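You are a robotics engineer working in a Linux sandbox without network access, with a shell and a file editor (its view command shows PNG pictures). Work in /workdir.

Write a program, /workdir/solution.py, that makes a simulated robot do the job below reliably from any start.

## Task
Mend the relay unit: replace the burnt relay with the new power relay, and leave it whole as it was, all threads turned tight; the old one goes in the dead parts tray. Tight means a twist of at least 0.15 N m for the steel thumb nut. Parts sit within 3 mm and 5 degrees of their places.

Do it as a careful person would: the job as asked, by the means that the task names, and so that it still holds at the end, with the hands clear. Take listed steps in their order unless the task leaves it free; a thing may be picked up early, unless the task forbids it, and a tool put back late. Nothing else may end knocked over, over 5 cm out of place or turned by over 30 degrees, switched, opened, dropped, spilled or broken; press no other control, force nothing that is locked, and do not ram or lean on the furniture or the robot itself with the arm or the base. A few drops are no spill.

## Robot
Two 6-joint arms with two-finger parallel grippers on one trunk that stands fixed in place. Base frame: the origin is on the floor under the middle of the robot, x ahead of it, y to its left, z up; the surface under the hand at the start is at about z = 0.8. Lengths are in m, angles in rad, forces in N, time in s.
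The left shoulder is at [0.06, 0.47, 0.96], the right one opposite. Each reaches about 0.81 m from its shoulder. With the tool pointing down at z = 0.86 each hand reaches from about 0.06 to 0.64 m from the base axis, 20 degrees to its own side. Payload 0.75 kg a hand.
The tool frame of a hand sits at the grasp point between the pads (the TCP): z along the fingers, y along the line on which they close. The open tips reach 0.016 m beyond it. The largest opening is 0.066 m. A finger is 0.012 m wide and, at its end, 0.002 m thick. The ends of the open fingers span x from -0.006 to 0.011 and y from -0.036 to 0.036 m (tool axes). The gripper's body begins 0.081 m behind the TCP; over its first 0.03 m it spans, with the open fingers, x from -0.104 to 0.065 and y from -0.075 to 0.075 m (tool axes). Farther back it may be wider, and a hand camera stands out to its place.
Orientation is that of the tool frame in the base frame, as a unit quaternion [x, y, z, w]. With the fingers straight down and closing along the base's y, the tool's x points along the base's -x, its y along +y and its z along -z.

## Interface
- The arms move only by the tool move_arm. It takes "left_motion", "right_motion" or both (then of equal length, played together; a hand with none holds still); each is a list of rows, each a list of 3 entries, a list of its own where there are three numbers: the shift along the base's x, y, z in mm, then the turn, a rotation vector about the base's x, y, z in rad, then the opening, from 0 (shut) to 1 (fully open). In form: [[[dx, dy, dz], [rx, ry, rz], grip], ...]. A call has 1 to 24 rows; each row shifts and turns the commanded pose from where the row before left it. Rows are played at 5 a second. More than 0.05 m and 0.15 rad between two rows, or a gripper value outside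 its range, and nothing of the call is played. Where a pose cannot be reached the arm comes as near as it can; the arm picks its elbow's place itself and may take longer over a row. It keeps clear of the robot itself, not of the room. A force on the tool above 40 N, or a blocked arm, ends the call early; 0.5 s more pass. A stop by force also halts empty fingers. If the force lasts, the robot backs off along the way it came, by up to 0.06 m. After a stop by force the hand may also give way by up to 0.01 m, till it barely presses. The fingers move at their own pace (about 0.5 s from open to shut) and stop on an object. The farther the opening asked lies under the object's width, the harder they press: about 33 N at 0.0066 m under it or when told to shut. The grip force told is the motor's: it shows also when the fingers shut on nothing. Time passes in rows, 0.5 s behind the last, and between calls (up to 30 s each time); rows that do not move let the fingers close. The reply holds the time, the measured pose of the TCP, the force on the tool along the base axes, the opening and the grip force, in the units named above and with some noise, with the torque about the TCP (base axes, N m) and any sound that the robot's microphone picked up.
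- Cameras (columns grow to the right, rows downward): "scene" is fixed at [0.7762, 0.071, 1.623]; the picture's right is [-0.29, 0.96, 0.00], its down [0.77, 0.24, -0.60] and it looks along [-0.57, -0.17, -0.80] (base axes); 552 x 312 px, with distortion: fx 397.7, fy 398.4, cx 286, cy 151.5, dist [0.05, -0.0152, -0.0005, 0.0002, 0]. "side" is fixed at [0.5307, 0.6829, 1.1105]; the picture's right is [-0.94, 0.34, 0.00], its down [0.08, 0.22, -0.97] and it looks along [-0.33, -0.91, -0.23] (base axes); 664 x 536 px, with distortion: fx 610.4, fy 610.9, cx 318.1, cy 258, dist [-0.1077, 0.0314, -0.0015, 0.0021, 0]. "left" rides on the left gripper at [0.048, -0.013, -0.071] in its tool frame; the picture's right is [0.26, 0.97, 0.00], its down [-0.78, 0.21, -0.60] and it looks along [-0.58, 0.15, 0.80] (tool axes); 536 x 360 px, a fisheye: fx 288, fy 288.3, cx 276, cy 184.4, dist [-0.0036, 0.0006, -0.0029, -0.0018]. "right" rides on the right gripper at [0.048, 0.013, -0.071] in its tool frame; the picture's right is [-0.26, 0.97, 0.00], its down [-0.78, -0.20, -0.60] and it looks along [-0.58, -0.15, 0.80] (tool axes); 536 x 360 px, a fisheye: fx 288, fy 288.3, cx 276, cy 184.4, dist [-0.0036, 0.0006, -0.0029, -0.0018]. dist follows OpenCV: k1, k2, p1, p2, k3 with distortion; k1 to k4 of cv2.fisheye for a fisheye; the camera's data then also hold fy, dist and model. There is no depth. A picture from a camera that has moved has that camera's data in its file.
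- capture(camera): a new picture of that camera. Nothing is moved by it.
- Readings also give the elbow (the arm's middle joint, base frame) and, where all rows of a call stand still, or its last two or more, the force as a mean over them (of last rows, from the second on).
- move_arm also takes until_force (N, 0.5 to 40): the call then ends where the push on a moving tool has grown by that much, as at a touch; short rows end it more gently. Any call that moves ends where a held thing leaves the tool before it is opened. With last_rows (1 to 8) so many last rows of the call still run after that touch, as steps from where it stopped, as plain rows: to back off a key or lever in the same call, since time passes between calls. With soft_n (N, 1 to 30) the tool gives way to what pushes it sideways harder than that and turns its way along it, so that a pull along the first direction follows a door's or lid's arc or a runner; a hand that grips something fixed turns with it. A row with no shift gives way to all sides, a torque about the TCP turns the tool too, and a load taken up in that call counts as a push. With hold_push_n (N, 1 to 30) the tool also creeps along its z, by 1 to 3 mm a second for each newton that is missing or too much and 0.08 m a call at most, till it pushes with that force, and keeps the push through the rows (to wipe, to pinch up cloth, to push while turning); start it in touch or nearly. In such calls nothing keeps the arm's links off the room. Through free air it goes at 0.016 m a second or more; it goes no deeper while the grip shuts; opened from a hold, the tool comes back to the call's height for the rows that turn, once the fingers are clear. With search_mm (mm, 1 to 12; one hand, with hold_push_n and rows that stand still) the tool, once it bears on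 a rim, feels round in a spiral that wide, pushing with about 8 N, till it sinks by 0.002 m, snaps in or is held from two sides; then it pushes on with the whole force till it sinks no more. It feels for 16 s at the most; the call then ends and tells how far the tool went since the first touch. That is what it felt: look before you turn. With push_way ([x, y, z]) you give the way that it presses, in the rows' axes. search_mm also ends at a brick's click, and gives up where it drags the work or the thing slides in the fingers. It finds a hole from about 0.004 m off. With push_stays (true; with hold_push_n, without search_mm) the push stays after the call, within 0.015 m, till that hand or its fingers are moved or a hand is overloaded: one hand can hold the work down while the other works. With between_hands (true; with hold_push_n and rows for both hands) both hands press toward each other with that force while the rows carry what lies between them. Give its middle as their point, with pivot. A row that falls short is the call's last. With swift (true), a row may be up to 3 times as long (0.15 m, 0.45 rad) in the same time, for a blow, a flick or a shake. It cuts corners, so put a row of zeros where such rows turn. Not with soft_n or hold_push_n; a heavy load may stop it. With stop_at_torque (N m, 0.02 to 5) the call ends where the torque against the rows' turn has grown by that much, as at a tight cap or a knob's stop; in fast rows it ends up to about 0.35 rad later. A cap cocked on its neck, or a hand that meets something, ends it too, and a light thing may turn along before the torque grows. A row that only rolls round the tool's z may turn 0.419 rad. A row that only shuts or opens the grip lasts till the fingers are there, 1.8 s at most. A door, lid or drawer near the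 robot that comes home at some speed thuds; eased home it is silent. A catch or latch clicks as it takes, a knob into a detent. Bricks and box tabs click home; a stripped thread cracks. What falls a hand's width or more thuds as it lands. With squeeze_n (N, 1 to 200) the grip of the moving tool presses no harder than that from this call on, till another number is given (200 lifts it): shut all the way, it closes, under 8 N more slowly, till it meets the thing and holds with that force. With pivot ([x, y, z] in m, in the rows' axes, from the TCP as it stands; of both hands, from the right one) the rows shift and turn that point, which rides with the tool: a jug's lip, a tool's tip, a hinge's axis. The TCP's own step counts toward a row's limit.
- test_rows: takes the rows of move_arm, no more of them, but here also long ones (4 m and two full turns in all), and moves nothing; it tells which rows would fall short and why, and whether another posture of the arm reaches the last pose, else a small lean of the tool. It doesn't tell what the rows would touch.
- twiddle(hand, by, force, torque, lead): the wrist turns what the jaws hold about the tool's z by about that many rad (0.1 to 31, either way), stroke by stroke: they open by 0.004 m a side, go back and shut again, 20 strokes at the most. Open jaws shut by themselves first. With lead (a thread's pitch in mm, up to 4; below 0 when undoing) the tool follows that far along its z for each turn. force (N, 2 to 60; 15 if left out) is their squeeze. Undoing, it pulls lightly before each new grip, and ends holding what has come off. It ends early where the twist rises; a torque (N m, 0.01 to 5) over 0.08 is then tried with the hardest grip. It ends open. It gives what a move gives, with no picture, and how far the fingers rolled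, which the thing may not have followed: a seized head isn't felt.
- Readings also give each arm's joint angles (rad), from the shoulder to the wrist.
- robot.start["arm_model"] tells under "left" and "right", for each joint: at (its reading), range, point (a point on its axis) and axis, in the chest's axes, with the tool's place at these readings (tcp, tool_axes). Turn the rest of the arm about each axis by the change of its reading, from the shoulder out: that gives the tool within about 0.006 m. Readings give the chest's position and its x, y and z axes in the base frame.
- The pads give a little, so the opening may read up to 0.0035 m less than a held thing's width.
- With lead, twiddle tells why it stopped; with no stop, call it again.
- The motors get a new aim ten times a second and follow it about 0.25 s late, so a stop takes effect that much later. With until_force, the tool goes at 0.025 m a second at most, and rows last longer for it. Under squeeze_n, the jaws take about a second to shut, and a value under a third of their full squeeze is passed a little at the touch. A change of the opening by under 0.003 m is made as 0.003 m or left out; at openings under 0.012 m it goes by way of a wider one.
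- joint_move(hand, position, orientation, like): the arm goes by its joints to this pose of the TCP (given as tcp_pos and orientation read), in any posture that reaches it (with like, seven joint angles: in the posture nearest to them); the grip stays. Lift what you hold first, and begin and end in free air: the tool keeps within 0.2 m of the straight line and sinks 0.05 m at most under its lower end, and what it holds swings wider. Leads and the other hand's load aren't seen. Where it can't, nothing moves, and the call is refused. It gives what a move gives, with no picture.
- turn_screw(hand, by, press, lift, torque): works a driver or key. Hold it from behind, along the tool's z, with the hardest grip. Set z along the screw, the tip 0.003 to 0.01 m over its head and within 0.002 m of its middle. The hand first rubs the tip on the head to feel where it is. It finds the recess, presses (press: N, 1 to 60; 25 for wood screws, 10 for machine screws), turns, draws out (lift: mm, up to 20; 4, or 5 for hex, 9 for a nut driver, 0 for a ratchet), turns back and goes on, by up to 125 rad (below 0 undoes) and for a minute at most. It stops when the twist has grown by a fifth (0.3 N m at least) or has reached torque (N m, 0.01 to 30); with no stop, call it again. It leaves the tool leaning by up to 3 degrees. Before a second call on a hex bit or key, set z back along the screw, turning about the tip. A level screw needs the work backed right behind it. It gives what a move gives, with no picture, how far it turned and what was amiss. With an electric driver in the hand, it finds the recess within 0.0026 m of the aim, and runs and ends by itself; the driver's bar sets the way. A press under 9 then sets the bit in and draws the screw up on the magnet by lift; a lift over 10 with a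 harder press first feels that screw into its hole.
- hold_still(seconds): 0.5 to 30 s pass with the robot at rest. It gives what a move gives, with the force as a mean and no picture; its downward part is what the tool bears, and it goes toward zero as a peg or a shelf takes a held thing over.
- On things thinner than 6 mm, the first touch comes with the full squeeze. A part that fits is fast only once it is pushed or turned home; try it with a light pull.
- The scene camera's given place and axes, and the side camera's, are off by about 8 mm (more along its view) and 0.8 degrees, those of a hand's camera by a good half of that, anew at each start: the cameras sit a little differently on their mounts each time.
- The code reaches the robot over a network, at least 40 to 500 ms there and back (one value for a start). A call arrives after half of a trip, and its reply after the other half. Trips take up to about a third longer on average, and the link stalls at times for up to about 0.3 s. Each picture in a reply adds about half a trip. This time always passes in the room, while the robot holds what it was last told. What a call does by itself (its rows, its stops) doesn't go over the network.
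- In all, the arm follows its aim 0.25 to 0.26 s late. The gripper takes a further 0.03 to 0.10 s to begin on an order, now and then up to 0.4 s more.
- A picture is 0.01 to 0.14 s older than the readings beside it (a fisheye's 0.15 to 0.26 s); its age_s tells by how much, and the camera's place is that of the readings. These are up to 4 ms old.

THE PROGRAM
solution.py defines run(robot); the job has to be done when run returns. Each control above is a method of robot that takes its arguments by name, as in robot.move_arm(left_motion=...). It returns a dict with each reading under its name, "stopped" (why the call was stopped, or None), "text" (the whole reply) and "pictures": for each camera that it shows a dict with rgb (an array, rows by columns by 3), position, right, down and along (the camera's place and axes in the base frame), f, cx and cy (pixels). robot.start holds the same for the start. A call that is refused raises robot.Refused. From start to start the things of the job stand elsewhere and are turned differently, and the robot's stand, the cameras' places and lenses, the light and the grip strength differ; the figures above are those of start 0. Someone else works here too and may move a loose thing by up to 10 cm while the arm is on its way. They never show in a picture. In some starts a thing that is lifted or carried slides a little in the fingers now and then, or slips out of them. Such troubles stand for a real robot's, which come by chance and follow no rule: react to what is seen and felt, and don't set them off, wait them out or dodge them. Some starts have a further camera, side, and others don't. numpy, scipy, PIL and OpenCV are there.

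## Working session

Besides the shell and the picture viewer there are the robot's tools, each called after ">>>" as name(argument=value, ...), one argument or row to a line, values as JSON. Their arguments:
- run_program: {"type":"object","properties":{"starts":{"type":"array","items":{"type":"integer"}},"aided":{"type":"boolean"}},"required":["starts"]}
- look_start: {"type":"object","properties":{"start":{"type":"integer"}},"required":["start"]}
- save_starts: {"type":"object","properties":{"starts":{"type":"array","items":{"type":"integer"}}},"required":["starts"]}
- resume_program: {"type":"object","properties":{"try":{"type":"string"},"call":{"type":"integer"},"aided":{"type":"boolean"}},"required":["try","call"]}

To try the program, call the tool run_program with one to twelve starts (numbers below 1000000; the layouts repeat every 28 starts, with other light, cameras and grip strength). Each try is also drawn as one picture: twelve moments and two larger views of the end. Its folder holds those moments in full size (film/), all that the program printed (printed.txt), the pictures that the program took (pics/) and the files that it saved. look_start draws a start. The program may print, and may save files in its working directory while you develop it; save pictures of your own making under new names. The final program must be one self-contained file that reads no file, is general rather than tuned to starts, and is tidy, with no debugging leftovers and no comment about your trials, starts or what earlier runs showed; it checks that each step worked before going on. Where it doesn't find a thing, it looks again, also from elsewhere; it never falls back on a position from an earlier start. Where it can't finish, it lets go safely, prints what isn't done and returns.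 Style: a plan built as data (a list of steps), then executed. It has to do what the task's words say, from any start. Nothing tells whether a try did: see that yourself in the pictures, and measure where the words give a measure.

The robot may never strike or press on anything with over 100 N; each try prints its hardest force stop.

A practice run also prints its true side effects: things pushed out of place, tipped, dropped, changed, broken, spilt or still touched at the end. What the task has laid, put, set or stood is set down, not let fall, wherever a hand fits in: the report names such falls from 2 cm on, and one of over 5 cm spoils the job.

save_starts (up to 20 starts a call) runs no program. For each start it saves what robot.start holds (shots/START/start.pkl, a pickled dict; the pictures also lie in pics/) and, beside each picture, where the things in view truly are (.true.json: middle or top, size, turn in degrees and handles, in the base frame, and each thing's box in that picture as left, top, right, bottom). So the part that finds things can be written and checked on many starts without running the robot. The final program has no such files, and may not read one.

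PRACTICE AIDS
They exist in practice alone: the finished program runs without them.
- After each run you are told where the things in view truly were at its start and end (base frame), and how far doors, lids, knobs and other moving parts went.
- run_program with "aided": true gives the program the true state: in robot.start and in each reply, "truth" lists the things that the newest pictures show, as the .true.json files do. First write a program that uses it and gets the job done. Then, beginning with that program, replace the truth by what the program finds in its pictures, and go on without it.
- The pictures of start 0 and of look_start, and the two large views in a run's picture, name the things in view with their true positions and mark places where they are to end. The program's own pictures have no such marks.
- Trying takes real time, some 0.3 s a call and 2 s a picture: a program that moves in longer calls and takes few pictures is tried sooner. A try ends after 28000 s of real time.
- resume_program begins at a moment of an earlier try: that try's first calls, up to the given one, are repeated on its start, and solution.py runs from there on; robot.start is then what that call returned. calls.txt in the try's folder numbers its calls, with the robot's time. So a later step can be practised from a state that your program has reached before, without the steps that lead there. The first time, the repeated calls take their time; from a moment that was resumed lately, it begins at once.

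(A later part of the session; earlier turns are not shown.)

```bash
cd /workdir && for s in 13 15 4; do echo "=== $s"; sed -n '/STEP 10/,/STEP 11/p' runs/047_start$s/log.txt | cut -c1-220 | head -90; done
```

```text
=== 13
STEP 10 plug in the new relay #801 t1374
   see p114 new relay OK 0.93/235 d [-0.5 0.4 -0.1 -3.3 -5.0 2.0] at [401.4 -448.4 800.1] -177.2 T[405 -439 822 y-177.0 t0]
   see p115 new relay OK 0.95/242 d [0.4 0.4 -0.2 -0.0 -2.3 1.6] at [401.9 -448.0 800.0] -177.2 T[405 -439 822 y-177.0 t0]
   creep r [0.5 -0.2 -25.6] True went [0.5 0.4 -25.2] F [0.3 0.7 3.1] #816 t1397
  grasp right new relay w 0.0229 f 32.6 hold [-0.3 -0.8 47.1] moved [-0.2 -0.1 -0.3] #817 t1398
   creep r [0.0 0.0 20.0] True went [0.5 -0.0 20.3] F [-1.3 -1.6 -5.1] #821 t1404
   look p116 new relay dhold [0.3 0.1 0.9 8.4 5.7 7.2] hold [-0.0 -0.7 48.0] fit 0.94/154 T[405 -439 843 y-177.0 t2]
   look p117 new relay dhold [1.8 0.5 3.3 -14.9 56.3 2.4] hold [1.8 -0.2 51.2] fit 0.97/164 T[319 -106 923 y-65.0 t3]
   see p117 relay unit FAIL 0.65/162 d [-5.1 -3.9 0.1 -3.5 -3.6 23.7] at [344.1 -105.6 800.4] -64.7 T[343 -100 849 y-64.0 t0]
   look p118 new relay dhold [0.2 0.2 -0.1 -3.4 1.7 3.8] hold [1.9 0.0 51.2] fit 0.83/140 T[412 -170 1004 y-127.0 t4]
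   see p118 relay unit OK 0.92/496 d [-3.0 -6.6 -0.1 -1.9 0.8 22.4] at [346.2 -108.4 800.2] -64.8 T[343 -100 849 y-64.0 t0]
   look p119 new relay dhold [-0.1 -0.3 0.1 7.5 -1.7 -0.1] hold [1.8 -0.3 51.2] fit 0.95/161 T[318 -113 927 y-63.0 t1]
   see p119 relay unit OK 0.96/261 d [-1.1 1.4 0.2 1.1 -4.0 0.7] at [345.1 -106.9 800.4] -64.7 T[343 -100 849 y-64.0 t0]
   look p120 new relay dhold [0.0 -0.0 -0.1 1.8 0.3 2.9] hold [1.9 -0.3 51.1] fit 0.95/160 T[315 -111 895 y-64.0 t0]
   see p120 relay unit OK 0.93/234 d [-0.4 -0.1 -0.2 -0.2 2.7 1.2] at [344.7 -107.0 800.2] -64.7 T[343 -100 849 y-64.0 t0]
   look p121 new relay dhold [-0.1 -0.1 0.3 1.3 1.7 0.1] hold [1.8 -0.4 51.4] fit 0.97/165 T[316 -112 867 y-63.0 t1]
   see p121 relay unit OK 0.93/257 d [-0.2 -0.3 0.3 1.0 1.9 0.4] at [344.5 -107.3 800.5] -64.6 T[343 -100 849 y-64.0 t0]
   look p122 new relay dhold [0.0 0.0 -0.2 -0.1 -1.7 -0.6] hold [1.8 -0.4 51.3] fit 0.97/164 T[316 -112 867 y-63.0 t1]
   see p122 relay unit OK 0.92/250 d [-0.3 0.2 0.1 0.1 -0.1 -0.3] at [344.2 -107.2 800.6] -64.7 T[343 -100 849 y-64.0 t0]
   look p123 new relay dhold [0.0 0.1 -0.0 -1.3 0.8 -0.1] hold [1.9 -0.3 51.2] fit 0.97/164 T[315 -112 866 y-63.0 t1]
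   see p123 relay unit OK 0.93/244 d [0.2 -0.1 -0.1 -0.4 0.1 -0.2] at [344.4 -107.3 800.5] -64.7 T[343 -100 849 y-64.0 t0]
   look p124 new relay dhold [-0.0 -0.1 0.1 1.4 0.8 0.9] hold [1.9 -0.4 51.3] fit 0.95/162 T[316 -111 867 y-63.0 t1]
   see p124 relay unit OK 0.92/252 d [-0.0 0.0 -0.0 0.5 -0.5 0.2] at [344.4 -107.3 800.5] -64.7 T[343 -100 849 y-64.0 t0]
  lined [-0.2 -0.5 1.2 16.7 0.7 -4.3] #866 t1463
   creep r [-0.0 -0.0 -16.0] False went [1.2 0.4 -5.1] F [3.6 4.  8.4] #877 t1477
  seated [1.5 0.8 6.4 -6.2 -10.5 2.6] #877 t1477
   look p125 new relay dhold [0.8 -0.0 0.0 -0.4 19.2 -0.6] hold [2.6 -0.4 51.3] fit 0.95/159 T[317 -111 861 y-63.0 t2]
   see p125 relay unit OK 0.92/253 d [-0.2 0.2 -0.1 0.6 0.2 0.1] at [344.3 -107.1 800.4] -64.7 T[343 -100 849 y-64.0 t0]
   look p126 new relay dhold [-0.1 -0.2 0.1 3.0 -1.5 -1.0] hold [2.6 -0.6 51.4] fit 0.93/156 T[316 -112 863 y-64.0 t2]
   see p126 relay unit OK 0.89/246 d [-0.1 -0.1 0.1 0.1 -0.5 0.2] at [344.2 -107.2 800.5] -64.6 T[342 -100 849 y-64.0 t0]
  lined [-1.2 0.4 -7.8 14.6 29.1 5.1] #891 t1492
   !! #898 t1502 ['heard: snap']
   creep r [-0.0 -0.0 -8.8] True went [0.1 -0.1 -8.1] F [ 3.2 -3.4 24.9] #903 t1508
   creep r [0.0 0.0 7.0] False went [0.9 0.4 0.4] F [ 2.1 -2.8 -6.8] #907 t1513
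   look p127 new relay dhold [0.0 0.2 -0.1 -5.1 -0.0 3.1] hold [2.6 -0.4 51.2] fit 0.93/157 T[317 -112 855 y-64.0 t2]
   see p127 relay unit OK 0.93/244 d [-0.2 0.3 0.0 -0.1 0.0 0.2] at [344.0 -107.0 800.5] -64.6 T[342 -100 849 y-64.0 t0]
   look p128 new relay dhold [-0.2 -0.2 0.1 5.3 -2.8 -2.5] hold [2.4 -0.6 51.3] fit 0.92/154 T[317 -112 855 y-64.0 t2]
   see p128 relay unit OK 0.90/238 d [-0.2 -0.0 0.1 0.6 -0.3 -0.1] at [343.8 -107.0 800.6] -64.6 T[342 -100 849 y-64.0 t0]
   look p129 new relay dhold [-0.2 -0.1 0.1 2.3 -3.2 -2.8] hold [2.2 -0.8 51.4] fit 0.90/150 T[316 -112 855 y-64.0 t2]
   see p129 relay unit OK 0.89/236 d [0.1 0.1 0.0 -0.3 -0.5 0.3] at [343.9 -106.9 800.6] -64.6 T[342 -100 849 y-64.0 t0]
  lined [-2.1 0.1 -0.3 -1.2 48.6 12.1] #933 t1542
  release right new relay [320.6 -119.1 832.7] z [-52.1 -3.5 998.6] #935 t1546
   see p130 relay unit OK 0.74/377 d [1.3 -0.1 0.1 -2.4 -1.7 -1.1] at [345.2 -107.1 800.7] -64.7 T[342 -100 849 y-64.0 t0]
  proud p130 new relay [-1.9 -1.1 2.2] 0.84/214 T[315 -113 856 y-64.0 t6]
PRINT #940 t1553 Could not plug in the new relay: the new relay is not home. w 0.0229
   match [134, 131, 133] 0.93
  relay p135 new relay True [317.0 -120.7 856.1] axis [-0.06 -0.04  1.  ] head -65 merit 0.93 T[315 -113 856 y-64.0 t6] #956 t1579
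   see p136 relay unit OK 0.78/376 d [-0.6 0.1 -0.4 1.9 1.0 -0.1] at [344.7 -106.9 800.3] -64.7 T[342 -100 849 y-64.0 t0]
   see p137 relay unit OK 0.69/308 d [-0.4 -0.2 -0.0 -0.5 1.4 -0.1] at [344.3 -107.1 800.3] -64.7 T[342 -100 849 y-64.0 t0]
   creep r [0.3 0.7 -24.6] True went [0.1 -0.1 -24.8] F [0.2 1.1 3.1] #968 t1600
  grasp right new relay w 0.0232 f 33.2 hold [-0.5 -0.8 42.4] moved [0.1 -0.2 -0.4] #969 t1602
   look p138 new relay dhold [1.0 -1.3 -0.9 57.9 -4.9 -7.8] hold [0.5 -2.0 41.5] fit 0.87/128 T[316 -113 856 y-64.0 t4]
   see p138 relay unit OK 0.88/227 d [-0.3 0.2 0.0 1.2 0.7 0.8] at [344.0 -106.9 800.3] -64.7 T[342 -100 849 y-64.0 t0]
   look p139 new relay dhold [0.1 -0.0 -0.0 -1.2 3.6 4.0] hold [0.6 -2.1 41.5] fit 0.89/131 T[316 -112 856 y-64.0 t3]
   see p139 relay unit OK 0.91/236 d [-0.1 0.1 0.1 -0.9 -0.0 -0.1] at [343.9 -106.8 800.5] -64.7 T[342 -100 849 y-64.0 t0]
   look p140 new relay dhold [0.2 0.3 0.1 -8.7 7.7 -2.1] hold [0.8 -1.8 41.6] fit 0.92/139 T[316 -112 856 y-65.0 t3]
   see p140 relay unit OK 0.87/221 d [0.1 0.3 0.0 0.7 -0.4 -0.2] at [343.9 -106.5 800.5] -64.7 T[342 -100 849 y-64.0 t0]
  lined [-1.9 0.5 -0.9 4.7 50.9 8.5] #995 t1631
   creep r [-0.0 -0.0 -1.9] True went [0.4 0.4 -1.2] F [ 2.5 -5.7 23.8] #1007 t1647
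   creep r [0.0 0.0 7.0] False went [0.2 0.4 0.3] F [-0.2 -4.8 -5.7] #1011 t1652
   look p141 new relay dhold [0.8 0.9 -0.3 -34.6 26.7 6.9] hold [1.7 -0.9 41.3] fit 0.87/140 T[317 -111 855 y-64.0 t3]
   see p141 relay unit OK 0.86/220 d [-0.1 -0.3 -0.1 0.8 0.2 -0.2] at [343.9 -106.8 800.3] -64.7 T[342 -100 849 y-64.0 t0]
   look p142 new relay dhold [-0.1 0.3 0.0 -6.6 -1.8 -5.4] hold [1.6 -0.6 41.3] fit 0.86/136 T[316 -112 855 y-65.0 t3]
   see p142 relay unit OK 0.85/218 d [-0.2 -0.0 0.4 0.7 -0.1 0.3] at [343.7 -106.8 800.7] -64.7 T[342 -100 849 y-64.0 t0]
   look p143 new relay dhold [-0.0 -0.0 0.0 1.3 -1.0 -0.0] hold [1.6 -0.6 41.3] fit 0.89/139 T[316 -112 855 y-65.0 t3]
   see p143 relay unit OK 0.85/220 d [-0.3 -0.1 -0.1 -0.6 -0.4 -0.6] at [343.4 -106.9 800.6] -64.7 T[342 -100 849 y-64.0 t0]
   look p144 new relay dhold [-0.1 -0.2 -0.0 4.8 -3.7 1.8] hold [1.5 -0.8 41.3] fit 0.90/142 T[316 -112 855 y-65.0 t3]
   see p144 relay unit OK 0.84/218 d [0.1 0.0 0.0 -0.1 0.2 0.5] at [343.5 -106.9 800.6] -64.7 T[342 -100 849 y-64.0 t0]
  lined [-2.1 0.4 -0.4 9.3 53.1 12.4] #1034 t1677
  release right new relay [320.2 -119.4 832.9] z [-55.6 6.2 998.4] #1036 t1681
   see p145 relay unit OK 0.74/374 d [1.6 -0.4 -0.2 -4.2 -2.0 -2.3] at [345.0 -107.4 800.4] -64.8 T[342 -100 849 y-64.0 t0]
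  proud p145 new relay [-2.4 -1.2 2.2] 0.80/204 T[315 -113 856 y-64.0 t7]
PRINT #1041 t1688 Could not plug in the new relay: the new relay is not home. w 0.0232
   match [149, 148, 146] 0.94
  relay p150 new relay True [318.0 -120.0 857.4] axis [-0.05 -0.02  1.  ] head -65 merit 0.94 T[315 -113 856 y-64.0 t7] #1057 t1715
   see p151 relay unit OK 0.77/365 d [-0.8 0.6 0.3 2.5 -0.2 0.4] at [344.3 -106.8 800.7] -64.8 T[342 -100 849 y-64.0 t0]
   see p152 relay unit OK 0.67/300 d [-0.2 -0.3 -0.3 0.2 1.9 0.1] at [344.0 -107.0 800.4] -64.8 T[342 -100 849 y-64.0 t0]
   creep r [-0.4 -0.0 -24.1] True went [-0.6 -0.2 -24.9] F [0.1 1.9 2. ] #1069 t1735
  grasp right new relay w 0.0236 f 32.8 hold [0.5 -1.0 42.1] moved [-0.5 0.1 -0.2] #1070 t1737
   look p153 new relay dhold [0.0 0.0 0.0 0.0 0.0 0.0] hold [0.5 -1.0 42.1] fit 0.54/93 T[316 -113 856 y-64.0 t5]
   see p153 relay unit OK 0.85/224 d [-0.2 0.0 0.0 1.3 0.3 0.5] at [343.8 -107.0 800.4] -64.7 T[342 -100 849 y-64.0 t0]
  lined [-0.2 -0.0 0.0 1.3 0.3 0.5] #1072 t1738
   creep r [-0.0 -0.0 -1.0] True went [0.4 0.3 -0.3] F [ 0.3 -3.  12.1] #1077 t1745
   creep r [0.0 0.0 7.0] False went [0.4 0.4 0.0] F [-2.4 -5.  -7.6] #1079 t1747
   look p154 new relay dhold [1.0 -1.0 -1.3 55.7 2.5 1.2] hold [1.4 -2.0 40.7] fit 0.91/134 T[316 -112 856 y-64.0 t3]
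   see p154 relay unit OK 0.90/231 d [-0.2 -0.0 -0.0 -0.5 0.4 0.3] at [343.7 -107.0 800.4] -64.7 T[342 -100 849 y-64.0 t0]
   look p155 new relay dhold [-0.0 -0.0 -0.0 -0.6 -0.9 0.1] hold [1.4 -2.0 40.7] fit 0.90/131 T[316 -112 856 y-65.0 t3]
   see p155 relay unit OK 0.87/222 d [0.1 -0.0 0.0 -0.3 0.0 -0.3] at [343.7 -107.0 800.4] -64.7 T[342 -100 849 y-64.0 t0]
   look p156 new relay dhold [0.0 0.1 0.1 -2.9 1.7 0.2] hold [1.4 -1.9 40.8] fit 0.92/135 T[316 -112 856 y-65.0 t3]
   see p156 relay unit OK 0.89/225 d [-0.3 0.2 0.1 0.5 -0.2 0.0] at [343.4 -106.8 800.5] -64.7 T[342 -100 849 y-64.0 t0]
=== 15
STEP 10 plug in the new relay #413 t605
   see p055 new relay OK 0.91/232 d [-0.4 0.1 0.2 2.6 0.4 1.5] at [364.2 -312.3 812.2] -82.7 T[360 -317 833 y-83.0 t0]
   see p056 new relay OK 0.96/244 d [-0.1 -0.2 -0.1 -1.4 3.6 -1.6] at [364.2 -312.4 812.1] -82.8 T[360 -317 833 y-83.0 t0]
   creep r [-0.1 0.3 -25.0] True went [-0.1 -0.1 -25.0] F [ 1.2 -0.7  3.3] #426 t624
  grasp right new relay w 0.023 f 32.7 hold [-0.4 -0.3 46.5] moved [-0.3 -0.1 -0.4] #427 t626
   creep r [0.0 0.0 20.0] True went [-0.1 -0.1 19.8] F [ 0.  -0.5 -5.4] #430 t629
   look p057 new relay dhold [0.9 -0.8 -0.4 29.9 -2.6 4.1] hold [0.5 -1.0 46.1] fit 0.90/144 T[359 -318 854 y-83.0 t1]
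   look p058 new relay dhold [0.9 1.0 2.2 -26.5 29.6 1.4] hold [1.4 -0.0 48.3] fit 0.97/159 T[293 -107 926 y-101.0 t2]
   see p058 relay unit OK 0.94/251 d [-3.8 -2.7 0.0 -1.8 -0.5 32.4] at [319.1 -110.6 800.3] -97.9 T[317 -115 849 y-98.0 t0]
   look p059 new relay dhold [0.0 -0.3 0.1 6.9 1.3 6.3] hold [1.4 -0.3 48.4] fit 0.98/160 T[288 -111 895 y-98.0 t1]
   see p059 relay unit OK 0.92/233 d [0.3 -0.1 -0.2 0.8 0.3 -0.3] at [319.4 -110.7 800.1] -97.9 T[317 -115 849 y-98.0 t0]
   look p060 new relay dhold [-0.0 -0.2 0.1 4.3 -0.3 -2.5] hold [1.4 -0.5 48.5] fit 0.94/154 T[288 -110 867 y-98.0 t1]
   see p060 relay unit OK 0.94/249 d [0.1 0.3 0.0 0.9 1.2 -0.4] at [319.6 -110.4 800.1] -98.0 T[317 -115 849 y-98.0 t0]
  lined [0.1 0.2 0.9 8.6 -3.4 -2.2] #445 t645
   creep r [-0.0 -0.0 -16.0] False went [0.7 -0.1 -4.8] F [2.2 0.5 7.7] #448 t648
   !! #449 t665 ['the right tool went since the first touch: [0.0003, -0.0003, -0.0041]']
   feel_in went [0.3 -0.2 -4.2] #449 t665
  seated [1.5 0.3 3.1 7.8 -8.8 -1.9] #449 t665
   look p061 new relay dhold [0.8 -0.0 0.0 0.7 20.9 -1.3] hold [2.2 -0.6 48.5] fit 0.91/149 T[290 -110 858 y-98.0 t1]
   see p061 relay unit OK 0.91/235 d [0.2 -0.2 -0.3 0.1 -1.0 -0.1] at [319.8 -110.6 799.8] -98.0 T[317 -115 849 y-98.0 t0]
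   look p062 new relay dhold [0.0 -0.1 -0.0 1.2 0.2 0.9] hold [2.2 -0.7 48.4] fit 0.91/150 T[290 -110 858 y-99.0 t1]
   see p062 relay unit OK 0.90/230 d [-0.2 0.2 0.1 0.6 0.2 -0.0] at [319.6 -110.5 800.0] -98.0 T[317 -115 849 y-98.0 t0]
   look p063 new relay dhold [-0.0 -0.0 -0.0 1.3 -0.8 -2.3] hold [2.2 -0.7 48.4] fit 0.90/146 T[289 -110 858 y-99.0 t1]
   see p063 relay unit OK 0.86/220 d [0.2 -0.2 0.2 -0.2 -0.2 -0.0] at [319.8 -110.7 800.2] -98.0 T[317 -115 849 y-98.0 t0]
   look p064 new relay dhold [-0.0 -0.1 0.0 1.3 -0.7 -1.1] hold [2.2 -0.8 48.4] fit 0.91/148 T[289 -110 858 y-99.0 t1]
   see p064 relay unit OK 0.87/222 d [-0.2 -0.1 -0.1 -0.0 -0.4 -0.4] at [319.6 -110.9 800.0] -98.0 T[317 -115 849 y-98.0 t0]
  lined [-1.3 0.4 -3.0 10.8 28.1 15.1] #482 t698
   !! #485 t701 ['heard: snap']
   creep r [-0.0 -0.0 -4.0] False went [0.4 -0.2 -2.8] F [  5.6 -10.7  30.2] #490 t706
   creep r [0.0 0.0 7.0] False went [-0.3 0.6 -0.1] F [ 4.6 -2.5 -6.4] #495 t711
   look p065 new relay dhold [-0.0 -0.0 -0.2 0.5 -2.0 -4.8] hold [2.2 -0.8 48.2] fit 0.86/140 T[289 -110 855 y-99.0 t1]
   see p065 relay unit OK 0.91/232 d [-0.2 0.2 0.0 0.5 -0.1 -0.5] at [319.4 -110.7 800.1] -98.0 T[317 -115 849 y-98.0 t0]
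   look p066 new relay dhold [-0.1 0.0 -0.0 0.4 -3.7 -2.3] hold [2.0 -0.8 48.2] fit 0.89/147 T[289 -110 855 y-99.0 t1]
   see p066 relay unit OK 0.92/234 d [0.1 -0.2 0.1 -0.7 0.3 0.4] at [319.4 -110.9 800.1] -98.0 T[317 -115 849 y-98.0 t0]
  lined [-1.4 0.5 -0.0 13.7 29.6 15.0] #508 t723
  release right new relay [293.1 -107.3 832.1] z [-29.7 17.8 999.4] #510 t727
   see p067 relay unit OK 0.75/328 d [-0.1 0.3 -0.2 0.7 0.8 0.4] at [319.3 -110.6 799.9] -98.0 T[317 -115 849 y-98.0 t0]
  proud p067 new relay [-1.8 0.1 1.7] 0.58/147 T[287 -110 856 y-98.0 t6]
PRINT #515 t732 Could not plug in the new relay: the new relay is not home. w 0.023
   match [71, 69, 72] 0.89
  relay p072 new relay True [289.6 -106.1 855.8] axis [-0.02 -0.    1.  ] head -97 merit 0.89 T[287 -110 856 y-98.0 t6] #531 t755
   see p073 relay unit OK 0.74/355 d [-0.3 0.2 -0.0 -2.0 -0.0 0.7] at [319.0 -110.4 799.9] -97.9 T[317 -115 849 y-98.0 t0]
   see p074 relay unit OK 0.67/297 d [0.3 -0.1 0.1 0.7 0.3 -0.8] at [319.2 -110.5 800.0] -98.0 T[317 -115 849 y-98.0 t0]
   creep r [-0.6 -0.1 -25.3] True went [-0.8 -0.9 -24.8] F [0.8 1.1 3.6] #547 t777
  grasp right new relay w 0.023 f 33.3 hold [-0.2 0.0 43.3] moved [-0.2 0.1 -0.2] #548 t778
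   look p075 new relay dhold [0.5 -1.8 -1.1 63.3 -6.9 -5.8] hold [0.3 -1.7 42.2] fit 0.87/129 T[288 -110 856 y-98.0 t4]
   see p075 relay unit OK 0.89/227 d [0.4 -0.1 -0.1 1.8 -1.1 -1.0] at [319.6 -110.6 800.0] -98.0 T[317 -115 849 y-98.0 t0]
   look p076 new relay dhold [-0.1 0.1 -0.0 -4.5 -2.6 4.3] hold [0.2 -1.6 42.2] fit 0.92/137 T[289 -110 856 y-98.0 t3]
   see p076 relay unit OK 0.90/230 d [0.0 0.3 0.0 -0.0 0.4 0.5] at [319.6 -110.3 800.0] -98.0 T[317 -115 849 y-98.0 t0]
   look p077 new relay dhold [0.0 0.0 -0.0 -1.2 -0.3 2.2] hold [0.2 -1.6 42.1] fit 0.91/136 T[289 -110 856 y-98.0 t2]
   see p077 relay unit OK 0.89/227 d [-0.2 0.0 0.2 -0.4 0.5 0.2] at [319.5 -110.3 800.2] -98.0 T[317 -115 849 y-98.0 t0]
  lined [-1.3 0.5 -1.1 13.4 41.1 -8.4] #569 t798
   creep r [-0.0 -0.0 -2.1] False went [1.3 -0.7 -1.4] F [-3.3 -9.1 30.8] #583 t813
   creep r [0.0 0.0 7.0] False went [-0.2 0.8 -0.0] F [-1.8 -3.1 -6.3] #588 t818
   look p078 new relay dhold [0.5 1.0 -0.4 -38.5 15.2 8.9] hold [0.7 -0.6 41.8] fit 0.92/142 T[290 -110 855 y-98.0 t2]
   see p078 relay unit OK 0.87/221 d [-0.1 0.1 -0.1 0.1 -0.6 -0.5] at [319.4 -110.2 800.1] -98.0 T[317 -115 849 y-98.0 t0]
   look p079 new relay dhold [-0.1 -0.0 0.0 0.7 -1.9 -1.2] hold [0.6 -0.6 41.8] fit 0.90/139 T[290 -110 855 y-99.0 t1]
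   see p079 relay unit OK 0.86/215 d [-0.1 -0.2 -0.1 -0.0 0.3 0.2] at [319.3 -110.4 800.0] -98.0 T[317 -115 849 y-98.0 t0]
   look p080 new relay dhold [-0.1 0.0 -0.0 -0.1 -3.2 -2.8] hold [0.5 -0.6 41.8] fit 0.86/131 T[289 -110 855 y-99.0 t1]
   see p080 relay unit OK 0.89/224 d [0.1 -0.2 -0.1 0.1 -0.8 0.0] at [319.4 -110.6 799.9] -98.0 T[317 -115 849 y-98.0 t0]
   look p081 new relay dhold [-0.1 -0.1 -0.0 2.4 -3.1 0.2] hold [0.5 -0.7 41.7] fit 0.86/132 T[289 -110 855 y-99.0 t2]
   see p081 relay unit OK 0.88/221 d [-0.0 -0.2 -0.1 0.2 0.7 0.5] at [319.3 -110.8 799.8] -98.0 T[317 -115 849 y-98.0 t0]
  lined [-1.6 0.4 -0.4 14.6 37.1 28.1] #620 t849
  release right new relay [293.2 -107.3 832.2] z [-36.6 17.9 999.2] #622 t852
   see p082 relay unit OK 0.75/327 d [-0.1 0.6 0.1 -0.4 -0.2 0.0] at [319.2 -110.2 799.9] -98.0 T[317 -115 849 y-98.0 t0]
  proud p082 new relay [-1.9 0.0 1.9] 0.58/145 T[287 -110 856 y-98.0 t6]
PRINT #627 t858 Could not plug in the new relay: the new relay is not home. w 0.023
   match [86, 84, 83] 0.81
  relay p087 new relay True [289.5 -105.6 855.9] axis [-0.03 -0.01  1.  ] head -96 merit 0.81 T[287 -110 856 y-98.0 t6] #643 t881
   see p088 relay unit OK 0.75/360 d [-0.5 0.1 -0.0 -0.9 1.1 0.8] at [318.8 -110.2 799.9] -97.9 T[317 -115 849 y-98.0 t0]
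   see p089 relay unit OK 0.70/313 d [0.2 -0.3 0.1 -0.2 -0.5 -1.4] at [319.0 -110.5 800.0] -98.0 T[317 -115 849 y-98.0 t0]
   creep r [-0.3 -0.5 -24.7] True went [-0.6 -1.4 -24.4] F [1.5 1.3 2.8] #656 t899
  grasp right new relay w 0.0234 f 32.6 hold [-0.6 -0.8 43.2] moved [-0.4 0.2 -0.1] #657 t900
   look p090 new relay dhold [0.2 -1.5 -1.5 70.6 -7.9 -2.6] hold [-0.4 -2.3 41.7] fit 0.92/134 T[288 -110 856 y-99.0 t4]
   see p090 relay unit OK 0.89/226 d [0.3 -0.0 -0.1 1.8 -1.4 -1.0] at [319.4 -110.5 799.9] -98.1 T[317 -115 849 y-98.0 t0]
   look p091 new relay dhold [-0.1 0.1 -0.0 -3.4 -3.1 5.9] hold [-0.4 -2.2 41.7] fit 0.92/134 T[288 -110 856 y-98.0 t3]
   see p091 relay unit OK 0.91/232 d [0.3 0.3 -0.1 -0.8 0.1 0.2] at [319.6 -110.2 799.8] -98.1 T[317 -115 849 y-98.0 t0]
   look p092 new relay dhold [-0.0 0.4 -0.1 -11.7 -0.4 2.4] hold [-0.4 -1.9 41.6] fit 0.89/129 T[289 -110 856 y-98.0 t3]
   see p092 relay unit OK 0.91/231 d [0.1 0.2 0.3 0.1 1.1 0.3] at [319.7 -110.0 800.0] -98.1 T[317 -115 849 y-98.0 t0]
  lined [-1.1 0.6 -1.4 11.9 41.9 -6.6] #675 t917
   creep r [-0.0 -0.0 -2.4] True went [1.1 -0.8 -1.7] F [-3.  -2.6 18.8] #682 t925
   creep r [0.0 0.0 7.0] False went [0.1 0.8 0.5] F [-5.6 -5.9 -9.2] #685 t928
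   look p093 new relay dhold [0.2 1.0 -0.3 -38.1 9.3 6.0] hold [-0.2 -0.8 41.3] fit 0.90/133 T[290 -110 855 y-98.0 t2]
   see p093 relay unit OK 0.87/220 d [-0.2 -0.2 -0.1 0.7 -0.3 0.4] at [319.5 -110.2 799.9] -98.0 T[317 -115 849 y-98.0 t0]
   look p094 new relay dhold [-0.0 0.0 0.0 -1.9 -0.9 -1.0] hold [-0.2 -0.8 41.3] fit 0.89/132 T[289 -110 855 y-99.0 t1]
   see p094 relay unit OK 0.87/220 d [0.1 -0.1 -0.2 -0.2 -0.3 -0.6] at [319.6 -110.3 799.8] -98.1 T[317 -115 849 y-98.0 t0]
   look p095 new relay dhold [-0.1 -0.0 -0.0 0.1 -2.4 -2.1] hold [-0.3 -0.8 41.3] fit 0.89/131 T[289 -110 855 y-99.0 t1]
   see p095 relay unit OK 0.87/218 d [-0.2 -0.1 -0.0 -0.4 0.0 0.2] at [319.4 -110.4 799.7] -98.1 T[317 -115 849 y-98.0 t0]
   look p096 new relay dhold [-0.1 -0.0 -0.0 0.6 -3.0 -0.7] hold [-0.4 -0.8 41.2] fit 0.90/132 T[289 -110 855 y-100.0 t2]
   see p096 relay unit OK 0.87/218 d [-0.1 -0.1 0.1 -0.1 0.4 0.1] at [319.3 -110.5 799.8] -98.1 T[317 -115 849 y-98.0 t0]
=== 4
STEP 10 plug in the new relay #503 t722
   see p066 new relay OK 0.93/235 d [-1.2 0.3 0.6 -5.4 10.3 2.1] at [417.7 -486.4 800.8] 179.1 T[417 -477 822 y-180.0 t0]
   see p067 new relay OK 0.94/238 d [0.3 0.3 -0.5 0.9 -1.2 4.3] at [417.9 -486.1 800.3] 179.3 T[417 -477 822 y-180.0 t0]
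   creep r [0.4 -0.1 -24.3] True went [0.8 -0.6 -23.9] F [0.5 0.1 2.7] #517 t740
  grasp right new relay w 0.023 f 32.5 hold [0.4 0.0 47.0] moved [0.0 0.1 -0.4] #518 t742
   creep r [0.0 0.0 20.0] True went [1.2 -0.5 19.7] F [ 0.1 -1.6 -5.1] #521 t745
   look p068 new relay dhold [0.0 0.2 1.0 -13.3 0.5 9.5] hold [0.4 0.2 47.9] fit 0.99/165 T[418 -477 843 y180.0 t2]
   look p069 new relay dhold [-0.2 0.2 0.2 -5.7 1.7 -7.6] hold [0.3 0.4 48.1] fit 0.96/161 T[457 -149 925 y-69.0 t1]
   see p069 relay unit OK 0.87/227 d [-2.9 -2.9 0.3 -3.1 -4.4 12.4] at [489.2 -153.3 800.7] -69.9 T[482 -143 849 y-69.0 t0]
   look p070 new relay dhold [-0.0 -0.2 0.1 6.1 0.7 6.7] hold [0.2 0.2 48.2] fit 0.94/158 T[454 -152 896 y-69.0 t1]
   see p070 relay unit OK 0.88/217 d [-0.3 0.4 -0.2 2.8 4.3 0.3] at [488.9 -152.9 800.5] -69.8 T[482 -143 849 y-69.0 t0]
   look p071 new relay dhold [-0.0 -0.0 0.2 -0.1 2.1 -5.3] hold [0.2 0.2 48.4] fit 0.95/161 T[454 -152 867 y-69.0 t1]
   see p071 relay unit OK 0.89/236 d [-0.5 -0.2 0.1 -0.0 1.3 -0.1] at [488.4 -153.0 800.7] -69.8 T[482 -143 849 y-69.0 t0]
   look p072 new relay dhold [0.0 -0.0 -0.1 1.3 -0.0 2.6] hold [0.2 0.1 48.3] fit 0.91/154 T[454 -153 867 y-69.0 t1]
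   see p072 relay unit OK 0.89/228 d [0.3 -0.0 -0.1 0.6 -0.3 -0.2] at [488.7 -153.1 800.6] -69.9 T[482 -143 849 y-69.0 t0]
   look p073 new relay dhold [-0.0 -0.1 0.1 1.2 0.3 -1.8] hold [0.2 0.1 48.4] fit 0.95/158 T[454 -152 867 y-68.0 t1]
   see p073 relay unit OK 0.89/238 d [-0.3 -0.1 -0.1 -0.8 0.0 0.3] at [488.3 -153.1 800.5] -69.8 T[482 -143 849 y-69.0 t0]
  lined [-0.3 0.0 0.7 1.1 -8.7 -0.6] #552 t776
   creep r [-0.0 -0.0 -16.0] False went [0.3 0.1 -6.5] F [5.2 4.5 7.3] #556 t780
  seated [1.3 0.7 5.9 10.5 -6.3 0.1] #556 t780
   look p074 new relay dhold [0.8 -0.1 0.0 3.0 21.5 -1.3] hold [1.0 -0.1 48.4] fit 0.91/150 T[455 -152 861 y-69.0 t1]
   see p074 relay unit OK 0.87/232 d [0.3 0.2 -0.0 0.9 0.1 -0.0] at [488.6 -153.0 800.5] -69.8 T[482 -143 849 y-69.0 t0]
   look p075 new relay dhold [-0.0 -0.1 0.1 2.7 -0.1 -0.4] hold [1.0 -0.2 48.5] fit 0.93/154 T[455 -152 861 y-69.0 t1]
   see p075 relay unit OK 0.84/224 d [-0.2 -0.3 0.0 -0.5 -0.9 0.1] at [488.4 -153.3 800.5] -69.8 T[482 -143 849 y-69.0 t0]
   look p076 new relay dhold [-0.0 -0.1 0.1 2.5 0.3 -2.6] hold [1.0 -0.3 48.6] fit 0.93/154 T[455 -153 861 y-69.0 t2]
   see p076 relay unit OK 0.80/212 d [-0.1 -0.1 0.0 0.3 0.8 0.5] at [488.3 -153.3 800.5] -69.8 T[482 -143 849 y-69.0 t0]
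  lined [-1.4 0.1 -5.9 2.9 29.8 1.4] #577 t799
   !! #585 t808 ['heard: snap']
   creep r [-0.0 -0.0 -6.9] True went [0.1 0.0 -6.3] F [-7.2 -7.2 15.6] #591 t814
   creep r [0.0 0.0 7.0] False went [0.5 0.2 -0.1] F [-2.8 -3.9 -5.7] #595 t818
   look p077 new relay dhold [-0.0 0.0 -0.1 -0.4 -2.2 0.8] hold [0.9 -0.3 48.5] fit 0.92/152 T[455 -152 855 y-69.0 t1]
   see p077 relay unit OK 0.87/223 d [0.1 0.5 -0.0 0.9 -0.5 -0.5] at [488.4 -152.8 800.5] -69.8 T[482 -143 849 y-69.0 t0]
   look p078 new relay dhold [-0.1 0.0 -0.0 0.2 -2.0 -0.7] hold [0.9 -0.3 48.5] fit 0.92/152 T[455 -153 855 y-69.0 t2]
   see p078 relay unit OK 0.85/217 d [-0.1 -0.1 0.2 0.1 0.5 0.5] at [488.3 -152.9 800.7] -69.8 T[482 -143 849 y-69.0 t0]
   look p079 new relay dhold [-0.0 -0.0 -0.0 0.9 -1.4 -1.0] hold [0.8 -0.3 48.4] fit 0.92/153 T[455 -153 855 y-69.0 t2]
   see p079 relay unit OK 0.88/224 d [0.0 -0.1 0.0 0.1 -0.3 -0.2] at [488.3 -153.0 800.7] -69.8 T[482 -143 849 y-69.0 t0]
  lined [-1.5 0.3 0.4 -0.8 37.0 10.5] #621 t842
  release right new relay [463.5 -163.0 832.3] z [-40.2 -0.6 999.2] #623 t845
   see p080 relay unit OK 0.76/371 d [1.2 -0.2 -0.2 -1.5 -1.8 -0.3] at [489.5 -153.2 800.5] -69.8 T[482 -143 849 y-69.0 t0]
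  proud p080 new relay [-1.0 -0.6 2.5] 0.80/165 T[454 -153 855 y-69.0 t4]
PRINT #628 t851 Could not plug in the new relay: the new relay is not home. w 0.023
   match [84, 81, 82] 0.84
  relay p085 new relay True [461.5 -163.8 856.4] axis [-0.09 -0.03  1.  ] head -70 merit 0.84 T[454 -153 855 y-69.0 t4] #644 t874
   see p086 relay unit OK 0.84/405 d [-0.6 0.1 -0.1 -0.3 0.3 -0.8] at [488.9 -153.1 800.4] -69.9 T[482 -143 849 y-69.0 t0]
   see p087 relay unit OK 0.78/340 d [-0.3 0.2 -0.1 0.6 1.4 0.5] at [488.6 -152.9 800.4] -69.8 T[482 -143 849 y-69.0 t0]
   creep r [-0.1 0.3 -25.1] True went [0.3 0.4 -24.6] F [0.7 1.2 2.8] #659 t894
  grasp right new relay w 0.023 f 33.3 hold [-0.2 0.5 43.4] moved [-0.0 -0.1 -0.1] #660 t896
   look p088 new relay dhold [0.9 -1.3 -0.4 28.0 -5.5 -3.0] hold [0.7 -0.8 43.1] fit 0.92/146 T[455 -153 855 y-69.0 t1]
   see p088 relay unit OK 0.88/219 d [-0.0 -0.2 -0.0 0.8 0.1 0.1] at [488.6 -153.1 800.3] -69.8 T[482 -143 849 y-69.0 t0]
   look p089 new relay dhold [0.0 -0.0 -0.0 -0.2 -0.2 -0.2] hold [0.7 -0.9 43.0] fit 0.93/148 T[455 -153 855 y-69.0 t1]
   see p089 relay unit OK 0.89/222 d [-0.6 0.1 0.6 0.3 0.5 0.3] at [488.0 -153.0 800.9] -69.8 T[482 -143 849 y-69.0 t0]
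   look p090 new relay dhold [0.0 0.1 0.0 -0.9 0.8 -0.3] hold [0.7 -0.8 43.1] fit 0.92/145 T[455 -153 855 y-70.0 t2]
   see p090 relay unit OK 0.86/217 d [0.1 0.4 -0.2 1.4 -0.6 -0.4] at [488.1 -152.6 800.7] -69.8 T[482 -143 849 y-69.0 t0]
   look p091 new relay dhold [0.1 -0.0 -0.1 0.1 0.6 -5.4] hold [0.8 -0.8 43.0] fit 0.91/144 T[455 -152 855 y-70.0 t2]
   see p091 relay unit OK 0.85/215 d [-0.1 -0.3 -0.0 -0.9 -0.0 -0.0] at [488.0 -152.9 800.7] -69.8 T[482 -143 849 y-69.0 t0]
  lined [-1.5 0.5 -0.4 5.8 33.5 13.7] #698 t931
   creep r [-0.0 -0.0 -1.4] False went [0.0 0.0 -0.6] F [ 5.  -4.5 17.1] #712 t946
   creep r [0.0 0.0 7.0] False went [0.3 0.4 0.5] F [-2.6 -8.5 -6. ] #715 t948
   look p092 new relay dhold [0.3 0.1 0.0 -4.8 7.9 -2.2] hold [1.0 -0.7 43.0] fit 0.92/145 T[455 -152 855 y-70.0 t2]
   see p092 relay unit OK 0.87/219 d [-0.1 0.1 0.3 -0.4 0.6 -0.4] at [487.8 -152.8 801.0] -69.9 T[482 -143 849 y-69.0 t0]
   look p093 new relay dhold [0.0 -0.1 -0.0 1.6 1.0 0.5] hold [1.1 -0.8 43.0] fit 0.89/141 T[455 -152 855 y-70.0 t2]
   see p093 relay unit OK 0.85/216 d [-0.0 0.1 -0.2 0.3 -0.5 -0.5] at [487.8 -152.7 800.8] -69.9 T[482 -143 849 y-69.0 t0]
   look p094 new relay dhold [0.0 0.0 -0.0 -0.9 0.2 -2.5] hold [1.1 -0.7 43.0] fit 0.91/144 T[455 -152 855 y-70.0 t2]
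   see p094 relay unit OK 0.85/215 d [-0.1 -0.2 -0.1 -0.8 0.3 0.1] at [487.7 -153.0 800.7] -69.9 T[481 -143 849 y-69.0 t0]
  lined [-1.9 0.5 -0.1 11.2 45.5 12.3] #734 t966
  release right new relay [463.2 -163.1 832.7] z [-48.5 12.0 998.8] #736 t969
   see p095 relay unit OK 0.73/363 d [1.5 -0.2 -0.5 -0.5 -0.3 0.4] at [489.2 -153.2 800.2] -69.9 T[481 -143 849 y-69.0 t0]
  proud p095 new relay [-2.2 -0.8 2.7] 0.78/162 T[453 -153 856 y-69.0 t6]
PRINT #741 t975 Could not plug in the new relay: the new relay is not home. w 0.023
   match [99, 96, 97] 0.81
  relay p100 new relay True [462.1 -164.1 854.5] axis [-0.03 -0.01  1.  ] head -74 merit 0.81 T[453 -153 856 y-69.0 t6] #757 t998
   see p101 relay unit OK 0.75/349 d [-0.6 0.2 0.5 -0.9 -1.3 -1.2] at [488.6 -153.0 800.7] -69.9 T[481 -143 849 y-69.0 t0]
   see p102 relay unit OK 0.66/290 d [-0.3 -0.1 -0.3 0.6 1.9 0.4] at [488.3 -153.1 800.4] -69.9 T[481 -143 849 y-69.0 t0]
   creep r [0.2 -0.1 -25.5] True went [-0.8 -0.2 -25.8] F [-8.7 -6.  -0.4] #777 t1023
  grasp right new relay w 0.0234 f 33.0 hold [0.6 -1.0 42.8] moved [-0.1 0.0 0.1] #778 t1024
   look p103 new relay dhold [0.0 0.0 0.0 0.0 0.0 0.0] hold [0.6 -1.0 42.8] fit 0.52/99 T[454 -153 856 y-69.0 t5]
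   see p103 relay unit OK 0.82/216 d [-0.1 0.1 0.2 1.0 -0.0 0.3] at [488.2 -153.0 800.6] -69.9 T[481 -143 849 y-69.0 t0]
  lined [-0.2 0.1 0.2 1.0 -0.0 0.3] #780 t1025
   creep r [-0.0 -0.0 -0.8] True went [0.3 0.2 -0.1] F [-10.4  -7.    2.2] #782 t1028
   creep r [0.0 0.0 7.0] False went [-0.1 -0.0 0.1] F [-8.  -4.8 -6.2] #783 t1029
   look p104 new relay dhold [0.0 0.0 0.0 0.0 0.0 0.0] hold [0.6 -1.0 42.8] fit 0.48/88 T[454 -153 856 y-69.0 t4]
   see p104 relay unit OK 0.86/222 d [-0.1 -0.2 -0.0 -0.4 0.3 0.4] at [488.1 -153.1 800.6] -69.9 T[481 -143 849 y-69.0 t0]
   look p105 new relay dhold [0.6 -1.0 -0.9 63.2 -2.1 -4.9] hold [1.2 -2.0 41.9] fit 0.91/134 T[454 -153 856 y-69.0 t4]
   see p105 relay unit OK 0.84/214 d [-0.1 0.2 -0.1 0.5 -0.3 -0.5] at [488.0 -153.0 800.6] -69.9 T[481 -143 849 y-69.0 t0]
   look p106 new relay dhold [0.1 0.2 -0.0 -5.8 4.2 -1.7] hold [1.3 -1.8 41.9] fit 0.93/136 T[454 -153 856 y-69.0 t3]
   see p106 relay unit OK 0.85/212 d [0.2 0.1 -0.0 -0.1 -0.0 -0.1] at [488.2 -152.9 800.5] -69.9 T[481 -143 849 y-69.0 t0]
   look p107 new relay dhold [0.3 0.2 0.0 -6.6 8.5 -1.6] hold [1.6 -1.6 41.9] fit 0.91/134 T[455 -152 856 y-69.0 t3]
   see p107 relay unit OK 0.85/215 d [-0.2 0.2 0.1 0.4 0.3 -0.1] at [488.0 -152.6 800.6] -69.9 T[481 -143 849 y-69.0 t0]
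  lined [-2.1 0.2 -0.8 0.7 51.8 6.5] #823 t1066
  release right new relay [463.8 -162.5 833.3] z [-54.3 0.7 998.5] #825 t1069
```

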